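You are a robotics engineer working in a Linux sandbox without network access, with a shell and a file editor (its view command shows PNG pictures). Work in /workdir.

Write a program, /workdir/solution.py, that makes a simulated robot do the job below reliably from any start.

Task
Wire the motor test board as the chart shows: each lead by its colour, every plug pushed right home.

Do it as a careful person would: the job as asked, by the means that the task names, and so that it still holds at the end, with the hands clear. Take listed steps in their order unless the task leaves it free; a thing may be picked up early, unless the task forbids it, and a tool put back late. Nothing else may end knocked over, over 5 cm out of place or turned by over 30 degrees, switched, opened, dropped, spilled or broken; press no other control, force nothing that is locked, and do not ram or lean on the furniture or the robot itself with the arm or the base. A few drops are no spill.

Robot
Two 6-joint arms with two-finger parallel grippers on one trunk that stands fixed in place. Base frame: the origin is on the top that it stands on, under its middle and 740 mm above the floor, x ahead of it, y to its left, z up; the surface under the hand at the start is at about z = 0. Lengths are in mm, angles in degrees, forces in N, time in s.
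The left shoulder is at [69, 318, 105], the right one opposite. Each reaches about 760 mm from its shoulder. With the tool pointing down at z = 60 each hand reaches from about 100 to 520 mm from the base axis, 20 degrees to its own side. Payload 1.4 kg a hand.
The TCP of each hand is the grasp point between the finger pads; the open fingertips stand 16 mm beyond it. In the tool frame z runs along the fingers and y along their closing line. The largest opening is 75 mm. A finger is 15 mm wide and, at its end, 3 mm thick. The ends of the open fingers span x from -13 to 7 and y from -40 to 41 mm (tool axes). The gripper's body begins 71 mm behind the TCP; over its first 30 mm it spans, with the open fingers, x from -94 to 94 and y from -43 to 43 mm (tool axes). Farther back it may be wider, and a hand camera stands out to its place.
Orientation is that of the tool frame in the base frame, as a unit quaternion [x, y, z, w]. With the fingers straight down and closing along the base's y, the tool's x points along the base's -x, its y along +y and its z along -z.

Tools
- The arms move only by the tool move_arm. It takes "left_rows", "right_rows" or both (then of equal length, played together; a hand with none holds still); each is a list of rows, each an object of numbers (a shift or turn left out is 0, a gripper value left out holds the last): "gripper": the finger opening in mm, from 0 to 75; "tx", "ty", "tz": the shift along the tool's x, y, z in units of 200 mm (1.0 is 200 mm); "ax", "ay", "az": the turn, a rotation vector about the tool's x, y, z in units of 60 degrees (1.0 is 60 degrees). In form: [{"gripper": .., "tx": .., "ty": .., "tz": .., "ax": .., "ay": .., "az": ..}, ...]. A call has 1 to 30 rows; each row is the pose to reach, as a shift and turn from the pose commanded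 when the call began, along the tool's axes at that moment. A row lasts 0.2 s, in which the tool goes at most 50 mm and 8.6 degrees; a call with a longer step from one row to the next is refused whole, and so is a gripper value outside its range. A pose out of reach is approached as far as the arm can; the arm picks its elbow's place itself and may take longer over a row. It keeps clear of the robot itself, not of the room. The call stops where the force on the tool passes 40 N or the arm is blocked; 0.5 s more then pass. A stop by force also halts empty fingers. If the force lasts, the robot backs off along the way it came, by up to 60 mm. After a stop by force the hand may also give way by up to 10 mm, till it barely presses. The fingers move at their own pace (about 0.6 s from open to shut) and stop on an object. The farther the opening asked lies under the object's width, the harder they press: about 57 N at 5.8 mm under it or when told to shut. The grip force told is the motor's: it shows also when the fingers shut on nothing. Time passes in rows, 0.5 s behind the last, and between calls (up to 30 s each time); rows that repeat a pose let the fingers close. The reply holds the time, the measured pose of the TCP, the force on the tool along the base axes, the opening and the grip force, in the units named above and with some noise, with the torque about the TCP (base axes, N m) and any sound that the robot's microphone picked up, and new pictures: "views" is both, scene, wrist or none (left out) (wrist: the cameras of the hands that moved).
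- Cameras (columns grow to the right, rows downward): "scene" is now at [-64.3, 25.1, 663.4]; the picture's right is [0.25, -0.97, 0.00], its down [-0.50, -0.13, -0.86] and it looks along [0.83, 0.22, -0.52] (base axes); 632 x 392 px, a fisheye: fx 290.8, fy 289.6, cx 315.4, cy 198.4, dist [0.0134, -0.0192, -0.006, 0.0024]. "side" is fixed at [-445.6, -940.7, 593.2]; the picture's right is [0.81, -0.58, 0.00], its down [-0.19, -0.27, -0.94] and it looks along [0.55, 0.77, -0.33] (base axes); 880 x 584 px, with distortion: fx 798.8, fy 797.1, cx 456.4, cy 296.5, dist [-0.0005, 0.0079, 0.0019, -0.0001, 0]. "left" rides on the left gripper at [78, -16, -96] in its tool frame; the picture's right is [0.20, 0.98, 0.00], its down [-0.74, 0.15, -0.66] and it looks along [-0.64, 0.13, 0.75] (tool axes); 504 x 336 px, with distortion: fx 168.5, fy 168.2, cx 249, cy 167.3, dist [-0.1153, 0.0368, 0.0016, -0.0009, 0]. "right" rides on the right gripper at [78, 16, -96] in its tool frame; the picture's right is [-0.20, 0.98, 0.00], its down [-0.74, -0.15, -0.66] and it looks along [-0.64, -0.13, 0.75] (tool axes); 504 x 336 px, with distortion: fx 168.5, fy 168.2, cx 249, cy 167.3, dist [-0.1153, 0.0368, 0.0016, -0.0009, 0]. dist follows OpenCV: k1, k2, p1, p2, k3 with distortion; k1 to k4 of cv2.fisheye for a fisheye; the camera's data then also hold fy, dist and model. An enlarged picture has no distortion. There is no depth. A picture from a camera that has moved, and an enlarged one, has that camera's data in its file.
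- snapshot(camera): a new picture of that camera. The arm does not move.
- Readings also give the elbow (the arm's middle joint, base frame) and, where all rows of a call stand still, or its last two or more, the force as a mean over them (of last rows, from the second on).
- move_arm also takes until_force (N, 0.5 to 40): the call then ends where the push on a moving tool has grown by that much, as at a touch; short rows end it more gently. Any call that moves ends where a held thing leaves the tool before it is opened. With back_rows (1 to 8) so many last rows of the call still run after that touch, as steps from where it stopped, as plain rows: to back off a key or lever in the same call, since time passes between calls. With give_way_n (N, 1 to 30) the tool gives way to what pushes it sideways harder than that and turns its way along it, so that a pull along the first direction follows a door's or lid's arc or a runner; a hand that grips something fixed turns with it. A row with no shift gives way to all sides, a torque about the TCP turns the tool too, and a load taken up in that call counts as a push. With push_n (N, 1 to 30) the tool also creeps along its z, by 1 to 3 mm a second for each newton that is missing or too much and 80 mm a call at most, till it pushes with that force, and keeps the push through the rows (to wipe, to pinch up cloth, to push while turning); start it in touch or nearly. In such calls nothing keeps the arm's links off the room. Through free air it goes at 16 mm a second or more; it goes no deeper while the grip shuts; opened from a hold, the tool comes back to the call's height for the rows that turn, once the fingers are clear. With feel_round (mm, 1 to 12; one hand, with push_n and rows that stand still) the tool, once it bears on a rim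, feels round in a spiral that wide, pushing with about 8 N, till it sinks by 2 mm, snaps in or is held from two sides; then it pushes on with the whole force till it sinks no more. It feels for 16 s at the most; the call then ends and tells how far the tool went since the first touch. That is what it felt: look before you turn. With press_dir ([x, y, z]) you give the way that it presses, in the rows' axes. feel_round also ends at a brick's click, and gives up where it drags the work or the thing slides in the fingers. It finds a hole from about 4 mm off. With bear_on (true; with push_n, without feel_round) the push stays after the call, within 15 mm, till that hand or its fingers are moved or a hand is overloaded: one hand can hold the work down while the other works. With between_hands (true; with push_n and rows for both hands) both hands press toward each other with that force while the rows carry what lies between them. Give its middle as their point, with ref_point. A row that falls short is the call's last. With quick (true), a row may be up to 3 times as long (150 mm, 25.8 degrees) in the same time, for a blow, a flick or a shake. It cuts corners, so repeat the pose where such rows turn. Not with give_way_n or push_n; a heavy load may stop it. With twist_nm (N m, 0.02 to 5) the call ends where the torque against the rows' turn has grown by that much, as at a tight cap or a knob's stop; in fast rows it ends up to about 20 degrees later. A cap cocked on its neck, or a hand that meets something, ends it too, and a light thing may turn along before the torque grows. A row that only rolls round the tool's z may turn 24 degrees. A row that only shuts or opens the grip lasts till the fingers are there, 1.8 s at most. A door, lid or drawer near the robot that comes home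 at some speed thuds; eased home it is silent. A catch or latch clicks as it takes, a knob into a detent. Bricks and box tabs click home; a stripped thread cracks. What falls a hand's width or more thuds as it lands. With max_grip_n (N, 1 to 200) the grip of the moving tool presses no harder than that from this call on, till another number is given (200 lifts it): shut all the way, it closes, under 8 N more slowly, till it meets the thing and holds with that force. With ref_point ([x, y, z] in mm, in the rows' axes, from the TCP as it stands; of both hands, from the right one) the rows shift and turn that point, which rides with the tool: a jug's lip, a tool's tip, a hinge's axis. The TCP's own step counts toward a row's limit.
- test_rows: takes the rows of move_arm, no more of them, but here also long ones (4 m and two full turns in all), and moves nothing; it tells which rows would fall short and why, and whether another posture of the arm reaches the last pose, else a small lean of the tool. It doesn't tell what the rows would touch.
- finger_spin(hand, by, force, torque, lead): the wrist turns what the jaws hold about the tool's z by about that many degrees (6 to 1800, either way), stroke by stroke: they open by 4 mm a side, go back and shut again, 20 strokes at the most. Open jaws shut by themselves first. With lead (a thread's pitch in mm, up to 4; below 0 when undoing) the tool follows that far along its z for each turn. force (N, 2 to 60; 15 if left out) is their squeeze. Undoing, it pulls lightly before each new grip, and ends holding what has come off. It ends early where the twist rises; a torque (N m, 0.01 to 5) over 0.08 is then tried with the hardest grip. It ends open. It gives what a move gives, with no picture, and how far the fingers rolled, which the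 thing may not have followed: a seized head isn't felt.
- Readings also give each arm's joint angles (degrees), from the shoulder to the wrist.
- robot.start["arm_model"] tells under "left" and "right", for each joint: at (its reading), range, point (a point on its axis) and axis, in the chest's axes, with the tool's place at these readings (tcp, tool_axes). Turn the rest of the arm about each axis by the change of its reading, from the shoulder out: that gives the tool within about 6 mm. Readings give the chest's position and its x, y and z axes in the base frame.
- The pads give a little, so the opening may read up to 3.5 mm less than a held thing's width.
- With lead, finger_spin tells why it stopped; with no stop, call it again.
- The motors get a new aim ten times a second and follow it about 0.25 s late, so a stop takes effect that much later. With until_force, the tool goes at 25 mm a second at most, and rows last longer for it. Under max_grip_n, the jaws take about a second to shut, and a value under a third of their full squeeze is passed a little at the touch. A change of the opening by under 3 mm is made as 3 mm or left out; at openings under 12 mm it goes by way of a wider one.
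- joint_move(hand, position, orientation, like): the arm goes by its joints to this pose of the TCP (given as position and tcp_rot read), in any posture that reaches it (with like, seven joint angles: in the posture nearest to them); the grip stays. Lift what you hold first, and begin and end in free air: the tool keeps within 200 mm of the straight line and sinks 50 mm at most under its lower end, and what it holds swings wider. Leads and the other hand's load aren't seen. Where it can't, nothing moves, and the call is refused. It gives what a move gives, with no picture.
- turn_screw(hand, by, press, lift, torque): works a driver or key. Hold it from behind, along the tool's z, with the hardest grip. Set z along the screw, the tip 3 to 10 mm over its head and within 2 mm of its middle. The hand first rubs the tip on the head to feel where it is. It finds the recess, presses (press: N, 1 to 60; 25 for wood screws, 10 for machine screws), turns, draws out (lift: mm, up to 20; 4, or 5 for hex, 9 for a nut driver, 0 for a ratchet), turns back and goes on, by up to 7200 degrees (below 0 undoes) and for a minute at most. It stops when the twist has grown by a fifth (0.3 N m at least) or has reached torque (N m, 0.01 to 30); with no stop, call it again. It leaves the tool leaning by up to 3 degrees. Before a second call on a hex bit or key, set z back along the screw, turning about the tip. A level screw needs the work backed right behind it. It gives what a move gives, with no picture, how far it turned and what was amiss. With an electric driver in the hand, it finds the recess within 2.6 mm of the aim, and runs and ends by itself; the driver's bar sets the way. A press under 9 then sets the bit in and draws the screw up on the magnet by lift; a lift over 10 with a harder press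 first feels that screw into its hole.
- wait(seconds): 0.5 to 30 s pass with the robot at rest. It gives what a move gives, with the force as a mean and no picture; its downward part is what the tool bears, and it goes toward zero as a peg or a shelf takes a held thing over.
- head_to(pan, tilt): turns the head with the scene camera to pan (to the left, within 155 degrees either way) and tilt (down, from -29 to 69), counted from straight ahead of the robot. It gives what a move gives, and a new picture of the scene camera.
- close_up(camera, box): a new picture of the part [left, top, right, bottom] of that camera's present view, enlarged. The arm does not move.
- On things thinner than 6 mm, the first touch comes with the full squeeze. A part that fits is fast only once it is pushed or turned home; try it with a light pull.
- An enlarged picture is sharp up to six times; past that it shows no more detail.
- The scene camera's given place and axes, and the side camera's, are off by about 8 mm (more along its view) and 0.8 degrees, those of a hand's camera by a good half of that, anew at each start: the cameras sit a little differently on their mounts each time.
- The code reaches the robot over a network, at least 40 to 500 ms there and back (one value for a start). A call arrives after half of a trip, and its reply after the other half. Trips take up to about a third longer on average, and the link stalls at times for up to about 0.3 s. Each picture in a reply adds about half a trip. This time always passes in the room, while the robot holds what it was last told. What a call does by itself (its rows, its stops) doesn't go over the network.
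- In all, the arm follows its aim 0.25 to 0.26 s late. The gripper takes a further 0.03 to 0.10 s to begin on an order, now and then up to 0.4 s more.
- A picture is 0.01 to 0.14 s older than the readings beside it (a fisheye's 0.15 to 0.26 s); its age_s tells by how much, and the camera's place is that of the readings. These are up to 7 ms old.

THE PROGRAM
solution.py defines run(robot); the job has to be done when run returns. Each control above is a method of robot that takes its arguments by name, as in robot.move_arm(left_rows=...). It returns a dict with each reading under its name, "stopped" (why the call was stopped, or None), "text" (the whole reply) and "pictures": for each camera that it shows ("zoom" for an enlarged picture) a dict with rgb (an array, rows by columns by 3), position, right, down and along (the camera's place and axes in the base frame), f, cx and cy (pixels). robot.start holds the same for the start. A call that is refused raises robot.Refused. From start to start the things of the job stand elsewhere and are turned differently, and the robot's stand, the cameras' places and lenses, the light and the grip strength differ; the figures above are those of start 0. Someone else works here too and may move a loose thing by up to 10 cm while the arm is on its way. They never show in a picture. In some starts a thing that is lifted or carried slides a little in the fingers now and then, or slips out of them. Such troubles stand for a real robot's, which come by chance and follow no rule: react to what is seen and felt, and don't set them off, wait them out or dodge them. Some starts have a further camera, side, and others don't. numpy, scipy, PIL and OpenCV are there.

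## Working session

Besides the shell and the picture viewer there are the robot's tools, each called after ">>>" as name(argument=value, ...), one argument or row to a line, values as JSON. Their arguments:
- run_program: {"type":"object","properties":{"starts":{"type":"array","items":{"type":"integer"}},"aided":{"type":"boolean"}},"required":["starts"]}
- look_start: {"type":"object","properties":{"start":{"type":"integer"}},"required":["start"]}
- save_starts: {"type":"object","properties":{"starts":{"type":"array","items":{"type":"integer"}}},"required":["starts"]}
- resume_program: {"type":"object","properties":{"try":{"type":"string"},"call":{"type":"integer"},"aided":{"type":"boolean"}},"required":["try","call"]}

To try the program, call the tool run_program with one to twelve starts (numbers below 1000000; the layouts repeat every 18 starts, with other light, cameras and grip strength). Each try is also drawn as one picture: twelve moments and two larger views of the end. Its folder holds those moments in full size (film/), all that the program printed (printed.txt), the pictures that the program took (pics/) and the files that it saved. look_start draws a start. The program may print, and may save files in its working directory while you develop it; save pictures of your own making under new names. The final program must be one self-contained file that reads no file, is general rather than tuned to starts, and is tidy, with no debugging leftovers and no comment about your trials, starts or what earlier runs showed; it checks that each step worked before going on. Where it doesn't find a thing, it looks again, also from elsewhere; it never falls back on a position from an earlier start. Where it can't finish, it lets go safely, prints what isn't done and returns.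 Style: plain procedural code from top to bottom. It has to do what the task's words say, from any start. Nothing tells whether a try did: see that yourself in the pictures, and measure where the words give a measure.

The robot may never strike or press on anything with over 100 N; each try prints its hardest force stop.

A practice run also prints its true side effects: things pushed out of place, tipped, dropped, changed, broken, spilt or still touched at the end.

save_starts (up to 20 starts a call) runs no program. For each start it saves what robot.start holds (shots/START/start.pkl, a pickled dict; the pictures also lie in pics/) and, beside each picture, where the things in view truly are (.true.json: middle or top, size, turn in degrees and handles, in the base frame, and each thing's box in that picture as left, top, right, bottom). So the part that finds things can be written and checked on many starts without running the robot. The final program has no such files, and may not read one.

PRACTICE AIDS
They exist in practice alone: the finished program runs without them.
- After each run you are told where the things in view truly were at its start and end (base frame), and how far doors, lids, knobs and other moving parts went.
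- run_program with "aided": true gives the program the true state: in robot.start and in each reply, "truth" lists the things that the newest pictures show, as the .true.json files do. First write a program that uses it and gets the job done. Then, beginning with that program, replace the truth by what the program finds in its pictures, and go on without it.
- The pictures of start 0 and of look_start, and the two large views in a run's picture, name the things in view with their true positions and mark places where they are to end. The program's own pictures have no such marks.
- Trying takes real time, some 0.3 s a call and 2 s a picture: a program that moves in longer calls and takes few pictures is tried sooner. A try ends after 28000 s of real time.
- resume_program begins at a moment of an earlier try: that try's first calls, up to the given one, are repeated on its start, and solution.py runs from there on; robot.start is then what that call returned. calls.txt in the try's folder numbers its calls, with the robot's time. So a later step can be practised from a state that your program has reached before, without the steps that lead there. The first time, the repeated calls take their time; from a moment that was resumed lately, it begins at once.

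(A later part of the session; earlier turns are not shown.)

```bash
cd /workdir && ls && cat build.sh && wc -l src/*.py solution.py && diff -r src src_065 | head -300
```

```text
__pycache__
ba.pkl
ba.py
black.pkl
boards.pkl
build.sh
cal.pkl
cal.py
cal2.pkl
cloth.py
dbg.py
downs.py
drops.py
e.py
e1.py
e2.py
e3.py
e4.py
e5.py
e50.py
e51.py
e52.py
e6.py
e7.py
e8.py
e_.py
ed.py
ends.py
ev.py
hd_black.pkl
hd_white.pkl
kin.py
last.py
lg.py
lib0.py
loops.py
m1.py
m10.py
m11.py
m12.py
m13.py
m14.py
m2.py
m3.py
m4.py
m5.py
m6.py
m7.py
m8.py
m9.py
mkbw.py
mock.py
mock2.py
mont.py
off.py
old
pairs.py
picks.py
pics
pics.py
pops.py
proud.pkl
proud.py
rp.py
runs
selfedge.pkl
shots
show.py
sm.py
solution.py
src
src_024
src_026
src_044
src_046
src_047
src_050
src_051
src_052
src_053
src_054
src_058
src_060
src_065
st_black.pkl
st_white.pkl
start0
sw2.py
swings.py
t.py
t1.py
t10.py
t11.py
t12.py
t13.py
t14.py
t15.py
t16.py
t17.py
t18.py
t19.py
t2.py
t20.py
t21.py
t22.py
t23.py
t3.py
t30.py
t31.py
t32.py
t33.py
t34.py
t35.py
t36.py
t37.py
t38.py
t4.py
t5.py
t6.py
t7.py
t8.py
t9.py
t_far.py
t_trail.py
tails.py
tails2.py
tails3.py
tcal.py
tfind.py
theld.py
util.py
v
vis0.py
wd_black.pkl
wd_white.pkl
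x_fit.py
zm.py
zs.py
#!/bin/sh
cd /workdir
if [ -n "$1" ]; then cat src/p*.py dbg.py "$@" > solution.py; else cat src/p*.py > solution.py; fi
python3 -m py_compile solution.py && (python3 -m pyflakes solution.py 2>/dev/null | grep -v redefin | head; true)
   142 src/p1_head.py
   229 src/p2_arm.py
   346 src/p3_cam.py
   499 src/p4_see.py
   594 src/p5_job.py
   274 src/p9_run.py
  2084 solution.py
  4168 total
diff -r src/p1_head.py src_065/p1_head.py
72d71
< MOST_MISHAPS = 32
diff -r src/p2_arm.py src_065/p2_arm.py
101d100
<             job["in doubt"].update(job["seated"] if "pop" in line else ())
diff -r src/p4_see.py src_065/p4_see.py
287,288c287
<     rays, offsets = unit(points - view["place"]), middles - view["place"]
<     passed = (length(np.cross(rays[:, None], offsets)) > radii) | (rays @ offsets.T < 0)
---
>     misses = length(np.cross(unit(points - view["place"])[:, None], middles - view["place"]))
292c291
<     return passed.all(1) & ~((spots[:, 0] > front + 15) & (crossing > right + 15) & (crossing < left - 15))
---
>     return (misses > radii).all(1) & ~((spots[:, 0] > front + 15) & (crossing > right + 15) & (crossing < left - 15))
480,487d478
< def note_loss(job, name):
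<     """Count a socket that seems empty as empty, provided that a pop has been heard since it was filled."""
<     if name in job["in doubt"]:
<         colour = job["seated"].pop(name)
<         job["last seen"][colour] = [socket_place(job["board"], name)]
<         print(f"{colour} lead: the plug has come out of socket {name}")
< 
< 
489c480,484
<     """With the hands out of the way, see where the board is and whether its plugs are still in."""
---
>     """With the hands out of the way, see where the board is and, if a plug was heard to pop out, which one."""
>     def change(name):
>         contrast = length(looks[name] - job["empty looks"][name]).mean() + 0.1
>         return (length(looks[name] - earlier[name]).mean() if name in earlier else 0.1) / contrast
> 
493,496c488,493
<     for name, colour in list(job["seated"].items()):
<         contrast = length(above_socket(job, view, image, name) - job["empty looks"][name]).mean()
<         if contrast < (0.125 if colour == "white" else 0.35):
<             note_loss(job, name)
---
>     earlier = job["seated looks"]
>     looks = job["seated looks"] = {name: above_socket(job, view, image, name) for name in job["seated"]}
>     for name in sorted(looks, key=change)[max(job["snapped"], 0):]:
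>         colour = job["seated"].pop(name)
>         job["last seen"][colour] = [socket_place(job["board"], name)]
>         print(f"{colour} lead: the plug has come out of socket {name}")
498d494
< 
diff -r src/p5_job.py src_065/p5_job.py
62c62
<     """The best of a hand's grasp choices that has room, open and shut; rather one that is like a given pose."""
---
>     """The best of a hand's grasp choices that has room; rather one that is like a given pose."""
67c67
<         if can_stand(job, hand, pose, gap) and clear(job, hand, pose, min(gap, 15), 10):
---
>         if can_stand(job, hand, pose, gap):
404c404
<     before = min(job["snapped"], len(job["seated"]))
---
>     before = job["snapped"]
446,447d445
<         if sunk(job, hand, plug) > 1.5:
<             draw_out(job, hand, plug)
459,461c457
<     # The fingers come down shut, so that no other lead's arch gets between them.
<     travel(job, hand, (position + 14 * UP - 30 * direction(azimuth), rotation), ABOVE_LEADS, grip=0)
<     set_grip(job, hand, 30)
---
>     travel(job, hand, (position + 14 * UP - 28 * direction(azimuth), rotation), ABOVE_LEADS, grip=30)
466,467d461
<     if opening(job, hand) < 5:
<         note_loss(job, name)
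diff -r src/p9_run.py src_065/p9_run.py
126c126
<         return plan_grasp(job, hand, plug)[0] + 900 * among_leads(job, colour, plug[0]), detour
---
>         return plan_grasp(job, hand, plug)[0] + 400 * among_leads(job, colour, plug[0]), detour
129,130c129,130
<     searches = [search_by_hand] * (job["tries"] == 3) + [locate, search_by_hand]
<     limit = 300 + 130 * job["tries"] if filled else np.inf
---
>     searches = (search_by_hand, locate) if job["tries"] == 3 else (locate, search_by_hand)
>     limit = 400 if filled and job["tries"] % 4 else np.inf
132c132
<     for search in () if filled and job["tries"] % 7 == 0 else searches:
---
>     for search in () if filled and job["tries"] % 5 == 0 else searches:
166d165
<     job["in doubt"].discard(sockets[0])
188,190d186
<         hopeless = colour in job["caught"] or job["setbacks"] == 5 or job["mishaps"] >= MOST_MISHAPS
<         if hopeless or not empty_sockets(job, colour):
<             return
191a188,189
>             if colour in job["caught"] or job["setbacks"] == 5 or not empty_sockets(job, colour):
>                 return
198d195
<             job["mishaps"] += 1
224c221
<            "seated": {}, "snapped": 0, "home depth": HOME_DEPTH, "in doubt": set(), "last seen": {}, "caught": set(),
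---
>            "seated": {}, "snapped": 0, "home depth": HOME_DEPTH, "seated looks": {}, "last seen": {}, "caught": set(),
226c223
<            "busy": "left", "held": held_at(PAD, HELD_ANGLE), "tether": None, "mishaps": 0}
---
>            "busy": "left", "held": held_at(PAD, HELD_ANGLE), "tether": None}
```

```bash
cd /workdir && cat src/p9_run.py && sed -n 1,140p src/p5_job.py
```

```text
# ---------------------------------------------------------------- the job

def empty_sockets(job, colour):
    """The sockets that a lead has yet to go into, the outer one first."""
    return sorted(set(job["wiring"][colour]) - set(job["seated"]), key=lambda name: -length(SOCKETS[name]))


def filled_sockets(job, colour):
    return [name for name in job["wiring"][colour] if name in job["seated"]]


def plausible(job, colour, found):
    """Those finds that are within their lead's reach and have not turned out to be something else."""
    tethers = [socket_place(job["board"], name) for name in filled_sockets(job, colour)]
    return [(plug, quality) for plug, quality in found
            if all(length(plug[0] - other) > 12 for other in job["mistaken"])
            and all(length(plug[0] - tether) < 280 for tether in tethers)]


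def among_leads(job, colour, place):
    """Whether a place is under or right beside the arch of another lead, which the fingers might catch."""
    arches = [[socket_place(job["board"], name) for name in filled_sockets(job, other)]
              for other in job["wiring"] if other != colour]
    return any(length((np.linspace(ends[0], ends[-1], 9) - place)[:, :2]).min() < 60 for ends in arches if ends)


def look_for(job, colour, place, size):
    """The loose plugs of a colour that the head sees round a place, each with how clear it is."""
    place = at_height(place, 0)
    found = plausible(job, colour, find_plugs(job, look_from_head(job, place, size), colour, place, size + 30))
    if size <= 150:
        return found
    closer = []
    for (middle, _), _ in found[:3]:
        if all(quality < 0.65 for _, quality in closer):
            closer += look_for(job, colour, middle, 150)
    return closer


def locate(job, colour):
    """The loose plugs of a colour; the head looks where they last were, then all over, round the arms."""
    x, y, _ = job["board"]
    tethers = [socket_place(job["board"], name) for name in filled_sockets(job, colour)]
    wide = tethers or [(450, y + 440), (220, y + 450), (480, y - 420), (x, y), (200, y - 420)]
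    looks = [(place, 150, stance) for place in job["last seen"].get(colour, []) for stance in STANCES]
    looks += [(place, 330, stance) for stance in STANCES[:3 - len(tethers)] for place in wide]
    found, done = [], []
    for place, size, stance in looks:
        if any(place is other for other in done):
            continue
        hand = "left" if place[1] > 0 else "right"
        park(job, other_hand(hand))
        park(job, hand, stance)
        found = distinct_plugs(found + look_for(job, colour, place, size), 0)
        if size <= 150 and in_sight(job, {"place": job["eye"]}, ball(at_height(place, 0), 50)).all():
            done.append(place)
        elif size <= 150 and stance != STANCES[-1] and all(length(plug[0] - place) > 50 for plug, _ in found):
            continue
        enough = 0.52 if size <= 150 else 0 if place is wide[-1] else 0.65
        if any(quality > enough for _, quality in found):
            job["last seen"][colour] = [found[0][0][0]]
            return [plug for plug, quality in found[:2 - len(tethers)] if quality > 0.65 * found[0][1]]
    job["mistaken"].clear()
    return []


def search_by_hand(job, colour):
    """The loose plugs of a colour that a hand's camera shows from above where they last were."""
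    for place in job["last seen"].get(colour, []):
        place = at_height(place, 20)
        hand = min(HANDS, key=lambda each: reach_of(each, place))

        def outlook(pose):
            shown = in_picture(hand_camera(job, hand, pose), place + at_height(110 * circle(8), 0), 20).sum()
            return 20 * clear(job, hand, pose, 40, 25) + shown - length(pose[0] - place) / 60

        azimuths = heading(place - ARM_BASE[hand]) + np.array([0, 40, -40, 80, -80])
        below = [(place - back * direction(azimuth), tool_rotation(azimuth, 0))
                 for azimuth in azimuths for back in (30, 70, 110, 150)]
        poses = [true_pose(job, hand, raised(job, hand, pose, 175)) for pose in below]
        park(job, other_hand(hand))
        found = plausible(job, colour, look_closely(job, hand, colour, max(poses, key=outlook), place, 170))
        if found and found[0][1] > 0.42:
            return [plug for plug, quality in found[:2] if quality > 0.8 * found[0][1]]
    return []


def take_turn(job, hand):
    park(job, other_hand(hand))
    job["busy"] = hand


def draw_from_heap(job, colour, plugs):
    """Draw a little at a lead that runs into a cloth right behind a plug, to see that the cloth stays behind.

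    Returns whether there was such a plug.
    """
    def covered(plug):
        return (heap_height(job, plug[0] + np.arange(25, -76, -5)[:, None] * unit(at_height(plug[1], 0))) > 0).sum()

    suspects = [plug for plug in plugs if 0 < covered(plug) <= 11]
    if not suspects:
        return False
    plug = max(suspects, key=covered)
    hand, before = min(HANDS, key=lambda each: plan_grasp(job, each, plug)[0]), covered(plug)
    take_turn(job, hand)
    held = pick(job, hand, colour, plug)
    rotation = true_pose(job, hand)[1]
    for shift in (75 * UP, 45 * unit(at_height(plug[1], 0)) + 8 * UP):
        slide(job, hand, (plug[0] + shift - rotation @ held[0], rotation), 15)
    let_go(job, hand)
    park(job, hand)
    find_heaps(job)
    if covered(plug) > before + 4:
        job["caught"].add(colour)
        raise Trouble("it is caught in a cloth and would drag it out of place")
    job["last seen"][colour] = [plug[0]]
    return True


def take_plug(job, colour):
    """Get a plug of a lead into a hand: a loose one or, to lay the lead afresh, the one that is plugged in."""
    def cost(hand, plug):
        detour = 0 if hand in able[0] else 110 if hand in able[-1] else 200
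        return plan_grasp(job, hand, plug)[0] + 900 * among_leads(job, colour, plug[0]), detour

    able, filled = [takers(job, name) for name in empty_sockets(job, colour)], filled_sockets(job, colour)
    searches = [search_by_hand] * (job["tries"] == 3) + [locate, search_by_hand]
    limit = 300 + 130 * job["tries"] if filled else np.inf
    choices = []
    for search in () if filled and job["tries"] % 7 == 0 else searches:
        plugs = search(job, colour)
        for _ in range(2):
            if not filled and draw_from_heap(job, colour, plugs):
                plugs = search(job, colour)
        choices = [(cost(hand, plug), hand, plug) for plug in plugs for hand in HANDS]
        choices = [choice for choice in choices if choice[0][0] < limit]
        if choices:
            break
    job["setbacks"] += not choices
    if choices:
        _, hand, plug = min(choices, key=lambda choice: sum(choice[0]))
    elif filled and takers(job, filled[0]):
        hand = takers(job, filled[0])[0]
    else:
        raise Trouble("no loose plug is in sight and within reach")
    take_turn(job, hand)
    return hand, pick(job, hand, colour, plug) if choices else pull_out(job, hand, filled[0])


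def next_plug(job, colour):
    """Put a plug into one of its lead's empty sockets, or else move it to where that can be done."""
    hand, held = take_plug(job, colour)
    sockets = sorted(empty_sockets(job, colour), key=lambda name: hand not in takers(job, name))
    hands = takers(job, sockets[0]) or [hand]
    wall = find_wall(job, hand, held, socket_place(job["board"], sockets[0]))
    if not (hand in hands and wall and firmly_held(job, hand, held)):
        put_down(job, hand, held, colour, hand if hand in hands else hands[0])
        return
    if len(sockets) == 2:
        lay_other_plug(job, hand, colour, sockets)
    held, views, azimuth = stand_up(job, hand, held, colour, sockets[0])
    plug_in(job, hand, held, colour, views, sockets[0], azimuth)
    job["seated"][sockets[0]] = colour
    job["in doubt"].discard(sockets[0])
    job["tries"] = 0
    let_go(job, hand)


def free_hand(job, colour):
    """After a mishap, put down whatever the busy hand holds and draw it off."""
    hand = job["busy"]
    job["last seen"][colour] = [true_pose(job, hand)[0], *job["last seen"].get(colour, [])[:1]]
    with contextlib.suppress(Trouble):
        if holds_lead(job, hand, 13.5):
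            set_grip(job, hand, 0, 15)
            put_down(job, hand, job["held"], colour, hand)
            return
    with contextlib.suppress(Trouble):
        let_go(job, hand)


def wire(job, colour):
    """Plug in both ends of a lead, trying again after each mishap."""
    job["tries"] = job["setbacks"] = 0
    for _ in range(20):
        hopeless = colour in job["caught"] or job["setbacks"] == 5 or job["mishaps"] >= MOST_MISHAPS
        if hopeless or not empty_sockets(job, colour):
            return
        try:
            inspect(job)
            job["tries"] += 1
            job["pressed"].clear()
            next_plug(job, colour)
        except Trouble as trouble:
            print(f"{colour} lead: {trouble}")
            job["mishaps"] += 1
            free_hand(job, colour)


def press_all(job):
    """Push each plug home once more, since a tug on its lead may have drawn it out a little without a sound.

    The far ones come first, because the hand brushes the nearer leads as it reaches over them.
    """
    for choice in (0, 3, 4):
        tasks = [(hand, name) for name in set(job["seated"]) - job["pressed"] for hand in takers(job, name)[:1]]
        for hand, name in sorted(tasks, key=lambda task: (-SOCKETS[task[1]][0], task)):
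            try:
                inspect(job)
                if name in job["seated"]:
                    press_again(job, hand, name, choice)
                    job["pressed"].add(name)
            except Trouble as trouble:
                print(f"Pressing home: {trouble}")
                with contextlib.suppress(Trouble):
                    let_go(job, hand)


def new_job(robot):
    job = {"robot": robot, "reply": robot.start, "whole": robot.start["pictures"],
           "wiring": {}, "chart": None, "walls": [], "heaps": np.zeros((200, 400)),
           "seated": {}, "snapped": 0, "home depth": HOME_DEPTH, "in doubt": set(), "last seen": {}, "caught": set(),
           "trails": {}, "put down": [], "mistaken": [], "failed grasps": [], "failed pushes": [], "pressed": set(),
           "busy": "left", "held": held_at(PAD, HELD_ANGLE), "tether": None, "mishaps": 0}
    job["eye"] = as_view(job["whole"]["scene"])["place"]
    job["command"] = {hand: read_joints(job, hand) for hand in HANDS}
    job["camera"] = {hand: in_frame(as_view(job["whole"][hand]), read_pose(job, hand)) for hand in HANDS}
    return job


def prepare(job):
    """Find the board, read the chart and calibrate; returns whether all that worked."""
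    cameras = ("scene",) + HANDS
    job.update(offset=dict.fromkeys(HANDS, np.zeros(6)), shift=dict.fromkeys(HANDS, np.zeros(3)),
               mount=dict.fromkeys(cameras, np.zeros(6)), balance={camera: np.ones(3) for camera in cameras})
    try:
        find_board(job)
        for hand in HANDS:
            park(job, hand)
            anchor(job, hand)
        survey(job)
        calibrate(job)
        survey(job)
        remember_board(job)
    except Trouble as trouble:
        print(f"Getting ready: {trouble}")
        return False
    return True


def lead_order(job):
    """Far sockets before near ones, and inner before outer."""
    first = {colour: SOCKETS[names[0]] for colour, names in job["wiring"].items()}
    return sorted(first, key=lambda colour: (-first[colour][0], abs(first[colour][1])))


def run(robot):
    job = new_job(robot)
    if not any(prepare(job) for _ in range(3)):
        print("Not done: no lead is plugged in.")
        return
    for _ in range(3):
        for colour in lead_order(job):
            wire(job, colour)
        press_all(job)
        with contextlib.suppress(Trouble):
            inspect(job)
        missing = [f"{colour} into {name}" for colour in job["wiring"] for name in empty_sockets(job, colour)]
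        if not missing:
            print("The board is wired as the chart shows.")
            return
    print("Not done: " + ", ".join(missing) + ".")
# ---------------------------------------------------------------- picking

def grasp_pose(job, plug, tilt, roll=0, twist=0, along=HEEL):
    """The tool's pose with its pads on a loose plug and its tips as low as the plug's underside."""
    azimuth = heading(plug[1]) + 180 + twist
    rotation = turn(roll * direction(azimuth)) @ tool_rotation(azimuth, tilt)
    grip = plug[0] + along * plug[1]
    corners = grip + (list(itertools.product((-3, 5), (-4, 4), (16,))) - PAD) @ rotation.T
    floor = np.clip(ground(job, corners).max(), grip[2] - BODY_RADIUS, grip[2] - 3)
    return grip - rotation @ PAD + (floor - corners[:, 2].min()) * UP, rotation


def as_held(pose, plug):
    """A plug in the tool's frame, once the fingers have shut on it at a pose."""
    way = unit(plug[1] @ pose[1] * [1, 0, 1])
    return (plug[0] + HEEL * plug[1] - pose[0]) @ pose[1] * [1, 0, 1] - HEEL * way, way


def backed_off(pose, distance):
    return pose[0] + distance * unit(UP - pose[1][:, 2]), pose[1]


def can_stand(job, hand, pose, gap):
    """Whether the tool can come down to a pose."""
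    above = backed_off(pose, 45)
    # A tool that leans to one side lands on its lower finger and sinks as it shuts.
    landed = (pose[0] + (gap / 2 - 2) * abs(pose[1][2, 1]) * UP, pose[1])
    return (slack(job, hand, pose) > 3 and slack(job, hand, above) > 1
            and clear(job, hand, landed, gap, 10) and clear(job, hand, above, gap + 12, 10))


def grasp_choices(job, hand, plug):
    """(cost, pose, room between the fingers) of the grasps within reach.

    From a cost of 200 on, a grasp is only good for moving the plug.
    """
    def failures(rotation):
        return sum(180 if length(turn_between(rotation, failed)) < 20 else 110
                   for place, failed in job["failed grasps"] if length(plug[0] - place) < 12)

    lying = hinge(plug)[2] < ground(job, hinge(plug)) + 11
    for tilt, roll, twist in itertools.product(range(-25, 46, 7), (0, 9, -9, 18, -18, 28, -28), range(0, 360, 15)):
        first = grasp_pose(job, plug, tilt, roll, twist)
        skew = np.degrees(np.arcsin(min(abs(plug[1] @ first[1][:, 1]), 1)))
        if skew > 46 or slack(job, hand, first) < 2:
            continue
        awkward = roll ** 2 / (3 if lying else 12) + 1.5 * skew + failures(first[1])
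        held = as_held(first, plug)
        costs = [(200 + abs(tilt) + abs(along) + 3 * max(HEEL - along, 0),
                  grasp_pose(job, plug, tilt, roll, twist, along)) for along in (-7, 4, 12, -18, -27)]
        if 10 < held_angle(held) < 100 and skew < 31 and swings_safely(held):
            costs.append((0.8 * abs(tilt + 11) + 0.4 * (held_angle(held) - 80), first))
        for (cost, pose), (gap, risk) in itertools.product(costs, ((28, 0), (22, 20), (16, 100), (9, 250))):
            yield awkward + cost + risk, pose, gap
    # Alongside a ledge, a plug can still be nipped by fingers that lean far away from it.
    for tilt, roll, twist, skew in itertools.product((0, 12, -12, 24), (35, -35), (0, 180), (0, 15, -15)):
        rotation = grasp_pose(job, plug, tilt, roll, twist + skew)[1]
        yield 255 + 2 * abs(tilt) + abs(skew) + failures(rotation), (plug[0] - 15 * rotation[:, 2], rotation), 16


def plan_grasp(job, hand, plug, like=None):
    """The best of a hand's grasp choices that has room, open and shut; rather one that is like a given pose."""
    def rank(choice):
        return choice[0] + (length(turn_between(like[1], choice[1][1])) if like else 0)

    for cost, pose, gap in sorted(grasp_choices(job, hand, plug), key=rank):
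        if can_stand(job, hand, pose, gap) and clear(job, hand, pose, min(gap, 15), 10):
            return cost, pose, gap
    return np.inf, None, None


def holds_plug(job, hand):
    return 7.5 < opening(job, hand) < 12


def holds_lead(job, hand, widest=12):
    return 0.45 < opening(job, hand) < widest


def pick(job, hand, colour, plug):
    """Take up a loose plug; returns the plug in the tool's frame."""
    _, pose, gap = plan_grasp(job, hand, plug)
    for _ in range(4):
        if pose is None:
            raise Trouble("the plug is out of reach")
        planned = pose
        found = look_closely(job, hand, colour, backed_off(pose, 45), plug[0], 55)
        if not found:
            job["mistaken"].append(plug[0])
            raise Trouble("the plug is not where it seemed to be")
        plug, _ = min(found, key=lambda other: length(other[0][0] - plug[0]) - 150 * other[1])
        _, pose, gap = plan_grasp(job, hand, plug, planned)
        if pose and length(pose[0] - planned[0]) < 20 and length(turn_between(pose[1], planned[1])) < 22:
            break
    else:
        raise Trouble("the plug does not show clearly")
    # Beside another plug the fingers open so little that one of them wedges in between.
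    crowded = sum(length(other[0] - tool_point(pose, PAD)) < 26 for other, _ in found) > 1
    slide(job, hand, (pose[0] + 22 * UP, pose[1]), 15, grip=16 if crowded else np.clip(gap - 2, 18, 24))
    come_down(job, hand, PAD, tool_point(pose, PAD), 1.3, 4)
    # A finger that has landed on something may get past it with the jaws nearly shut.
    if tool_point(true_pose(job, hand), PAD)[2] > tool_point(pose, PAD)[2] + 1.6 and not crowded:
        relax(job, hand)
        set_grip(job, hand, 14)
        come_down(job, hand, PAD, tool_point(pose, PAD), 2.5, 4)
    if tool_point(true_pose(job, hand), PAD)[2] < tool_point(pose, PAD)[2] + 11:
        set_grip(job, hand, 0)
    if not holds_lead(job, hand):
        job["failed grasps"].append((plug[0], pose[1]))
        raise Trouble("the fingers did not close on the plug alone")
    job["held"] = as_held(true_pose(job, hand), plug)
    position, rotation = backed_off(pose, 45)
    for name in filled_sockets(job, colour):
        job["tether"] = socket_place(job["board"], name) + 45 * UP
        position = position + 0.08 * at_height(job["tether"] - position, 0)
    slide(job, hand, (position, rotation), 15)
    return job["held"]


def let_go(job, hand):
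    """Open the fingers a little and draw them off."""
    relax(job, hand)
    set_grip(job, hand, 26)
    job["tether"] = None
    slide(job, hand, backed_off(true_pose(job, hand), 55), 15)


# ---------------------------------------------------------------- standing a plug up

def held_angle(held):
    return np.degrees(np.arctan2(held[1][0], held[1][2]))


def hinge(held):
    """The point that a held plug turns about between the pads."""
    return held[0] + HEEL * held[1]


def held_at(point, angle):
    way = turn([0, angle, 0]) @ UP
```

```bash
cd /workdir && ls runs | tail -14; for s in 80 84 87 90 91; do echo "== $s"; cat runs/065_start$s/printed.txt | cut -c1-140; done
```

```text
064_start77
064_start78
065_start80
065_start81
065_start82
065_start83
065_start84
065_start85
065_start86
065_start87
065_start88
065_start89
065_start90
065_start91
== 80
green lead: it is caught in a cloth and would drag it out of place
black lead: the plug does not go into socket FUSE OUT
white lead: the plug has come out of socket D
black lead: the plug cannot be stood up
black lead: the plug cannot be stood up
white lead: a plug has popped out on the way
black lead: the plug has come out of socket FUSE OUT
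white lead: the plug has slipped in the fingers
white lead: the fingers did not close on the plug alone
white lead: the plug has slipped in the fingers
black lead: a plug has popped out on the way
red lead: the plug has come out of socket BATTERY
red lead: a plug has popped out on the way
white lead: the plug has come out of socket 4
red lead: a cable is pinched together with the plug
red lead: the plug has slipped in the fingers
white lead: a plug has popped out on the way
red lead: the plug has come out of socket BATTERY
white lead: the plug has slipped in the fingers
white lead: the plug does not show clearly
red lead: the fingers did not close on the plug alone
red lead: the fingers did not close on the plug alone
red lead: the fingers did not close on the plug alone
red lead: a plug has popped out on the way
white lead: the plug has come out of socket 4
Not done: green into C, green into 3, white into 4.
== 84
green lead: the plug is not where it seemed to be
green lead: stopped in row 4 (left hand): the force on the tool passed its limit at 40 N (the readings are from after the stop); the command
green lead: the plug is not where it seemed to be
green lead: the plug is not where it seemed to be
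green lead: the fingers did not close on the plug alone
green lead: the fingers did not close on the plug alone
green lead: the fingers did not close on the plug alone
red lead: the fingers did not close on the plug alone
red lead: the fingers did not close on the plug alone
The board is wired as the chart shows.
== 87
yellow lead: the plug does not show clearly
yellow lead: the plug does not show clearly
green lead: the plug is not where it seemed to be
blue lead: stopped in row 1 (left hand): the held thing left the tool; the commanded pose is now the measured one
blue lead: the fingers did not close on the plug alone
blue lead: the fingers did not close on the plug alone
red lead: the plug has slipped in the fingers
The board is wired as the chart shows.
== 90
white lead: the plug is not where it seemed to be
white lead: the fingers did not close on the plug alone
white lead: the fingers did not close on the plug alone
white lead: a plug has popped out on the way
green lead: the plug has come out of socket 3
green lead: the plug has come out of socket C
white lead: stopped in row 1 (right hand): the held thing left the tool; the commanded pose is now the measured one
Pressing home: the fingers did not close on the plug in socket B
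green lead: no loose plug is in sight and within reach
green lead: no loose plug is in sight and within reach
green lead: no loose plug is in sight and within reach
green lead: no loose plug is in sight and within reach
green lead: no loose plug is in sight and within reach
green lead: the plug is not where it seemed to be
green lead: no loose plug is in sight and within reach
green lead: no loose plug is in sight and within reach
green lead: no loose plug is in sight and within reach
green lead: the plug is out of reach
green lead: no loose plug is in sight and within reach
green lead: no loose plug is in sight and within reach
Not done: green into C, green into 3.
== 91
yellow lead: the plug has slipped in the fingers
yellow lead: the plug cannot be stood up
green lead: the plug is not where it seemed to be
green lead: the plug is not where it seemed to be
green lead: a plug has popped out on the way
yellow lead: the plug has come out of socket B
yellow lead: the plug has come out of socket 2
green lead: stopped in row 1 (left hand): the held thing left the tool; the commanded pose is now the measured one
green lead: the fingers did not close on the plug alone
green lead: the plug does not show clearly
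green lead: the plug has come out of socket C
green lead: the plug is out of reach
green lead: the plug is out of reach
green lead: no loose plug is in sight and within reach
green lead: the plug is out of reach
green lead: the plug is out of reach
green lead: no loose plug is in sight and within reach
red lead: the plug has come out of socket BATTERY
yellow lead: the plug is not where it seemed to be
yellow lead: the plug is not where it seemed to be
green lead: the fingers did not close on the plug alone
green lead: the plug is not where it seemed to be
green lead: no loose plug is in sight and within reach
green lead: no loose plug is in sight and within reach
green lead: no loose plug is in sight and within reach
green lead: the plug is out of reach
green lead: no loose plug is in sight and within reach
green lead: no loose plug is in sight and within reach
red lead: a plug has popped out on the way
white lead: the plug has come out of socket 4
red lead: the plug has slipped in the fingers
Pressing home: stopped in row 1 (left hand): the force on the tool passed its limit at 40 N (the readings are from after the stop); the comm
green lead: no loose plug is in sight and within reach
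green lead: no loose plug is in sight and within reach
green lead: no loose plug is in sight and within reach
green lead: no loose plug is in sight and within reach
green lead: no loose plug is in sight and within reach
white lead: the fingers did not close on the plug alone
white lead: stopped in row 1 (left hand): the held thing left the tool; the commanded pose is now the measured one
white lead: the fingers did not close on the plug alone
white lead: a plug has popped out on the way
blue lead: the plug has come out of socket 1
white lead: the fingers did not close on the plug in socket D
white lead: the plug cannot be stood up
white lead: the plug cannot be stood up
white lead: the plug cannot be stood up
white lead: the plug cannot be stood up
white lead: the fingers did not close on the plug in socket D
white lead: the plug cannot be stood up
white lead: the plug cannot be stood up
white lead: the fingers did not close on the plug in socket D
white lead: the plug cannot be stood up
white lead: the plug cannot be stood up
white lead: the arm does not follow
Pressing home: the fingers did not close on the plug in socket A
Pressing home: the fingers did not close on the plug in socket B
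Pressing home: the fingers did not close on the plug in socket D
Pressing home: the fingers did not close on the plug in socket 2
Pressing home: the fingers did not close on the plug in socket POWER
Pressing home: the fingers did not close on the plug in socket BATTERY
Pressing home: the fingers did not close on the plug in socket FUSE OUT
Pressing home: the fingers did not close on the plug in socket A
Pressing home: the fingers did not close on the plug in socket B
Pressing home: the fingers did not close on the plug in socket D
Pressing home: the fingers did not close on the plug in socket 2
Pressing home: the fingers did not close on the plug in socket POWER
Pressing home: the fingers did not close on the plug in socket BATTERY
Pressing home: the fingers did not close on the plug in socket FUSE OUT
Pressing home: the fingers did not close on the plug in socket A
Pressing home: the fingers did not close on the plug in socket B
Pressing home: the fingers did not close on the plug in socket D
Pressing home: the fingers did not close on the plug in socket 2
Pressing home: the fingers did not close on the plug in socket POWER
Pressing home: the fingers did not close on the plug in socket BATTERY
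Pressing home: the fingers did not close on the plug in socket FUSE OUT
Not done: blue into 1, green into C, green into 3, white into 4.
```

```bash
cd /workdir && grep -n "def clear" -A28 src/*.py | cut -d- -f3- | head -60; grep -n "def ground" -A14 src/*.py | cut -d- -f3-
```

```text
src/p4_see.py:123:def clear(job, hand, pose, gap, margin):
    """Whether the gripper keeps a margin at a pose; toward the fingertips the margin shrinks to nothing."""
    outline = gripper_points(hand, gap)
    points = pose[0] + outline @ pose[1].T
    shoulder, elbow, wrist = chain(hand, joints_of(hand, pose))[1][1:4]
    room = np.minimum(room_around(job, points), length(points[:, None] - np.linspace(shoulder, elbow, 8)).min(1) - 42)
    off_the_trunk = min(reach_of(other_hand(hand), wrist), length(wrist[:2]) + 45)
    return (reach_of(hand, pose[0]) > 128 and off_the_trunk > 185 + margin
            and (room > np.minimum(margin, 0.38 * (16 - outline[:, 2])) - 1.5).all())


def find_heaps(job):
    """Map the heaps on both sides of the board; returns the view to the left."""
    x, y, _ = job["board"]
    job["heaps"] = np.zeros_like(job["heaps"])
    for place in ([x + 80, y - 420, 0], [x + 130, y + 400, 0]):
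        view = look_from_head(job, np.array(place), 380)
        note_heaps(job, view)
    return view


def survey(job):
    """Find what the arms have to keep clear of: the chart, the walls and any heaps on the table."""
    find_chart(job)
    view = find_heaps(job)
    job["walls"] = [table_edge(view, 90, job["board"][1] + 400), table_edge(view, 0, job["board"][0] + 300)]


# ---------------------------------------------------------------- travelling
src/p4_see.py:85:def ground(job, points):
    """Height of the table, the board or a block under each point."""
    x, y, _ = np.moveaxis(to_board(job["board"], at_height(points, 0))[..., None], -2, 0)
    x0, x1, y0, y1, top = np.array([PLATE, *BLOCKS, *MOTORS]).T
    return (top * ((x > x0) & (x < x1) & (y > y0) & (y < y1))).max(-1)


def outside_boxes(frame, boxes, points):
    """How far each point is from the nearest of some boxes, which stand in a frame like the board's."""
    x0, x1, y0, y1, top = np.array(boxes).T
    x, y, z = np.moveaxis(to_board(frame, points)[..., None], -2, 0)
    return np.max([x0 - x, x - x1, y0 - y, y - y1, z - top], 0).min(-1)


def room_around(job, points):
```

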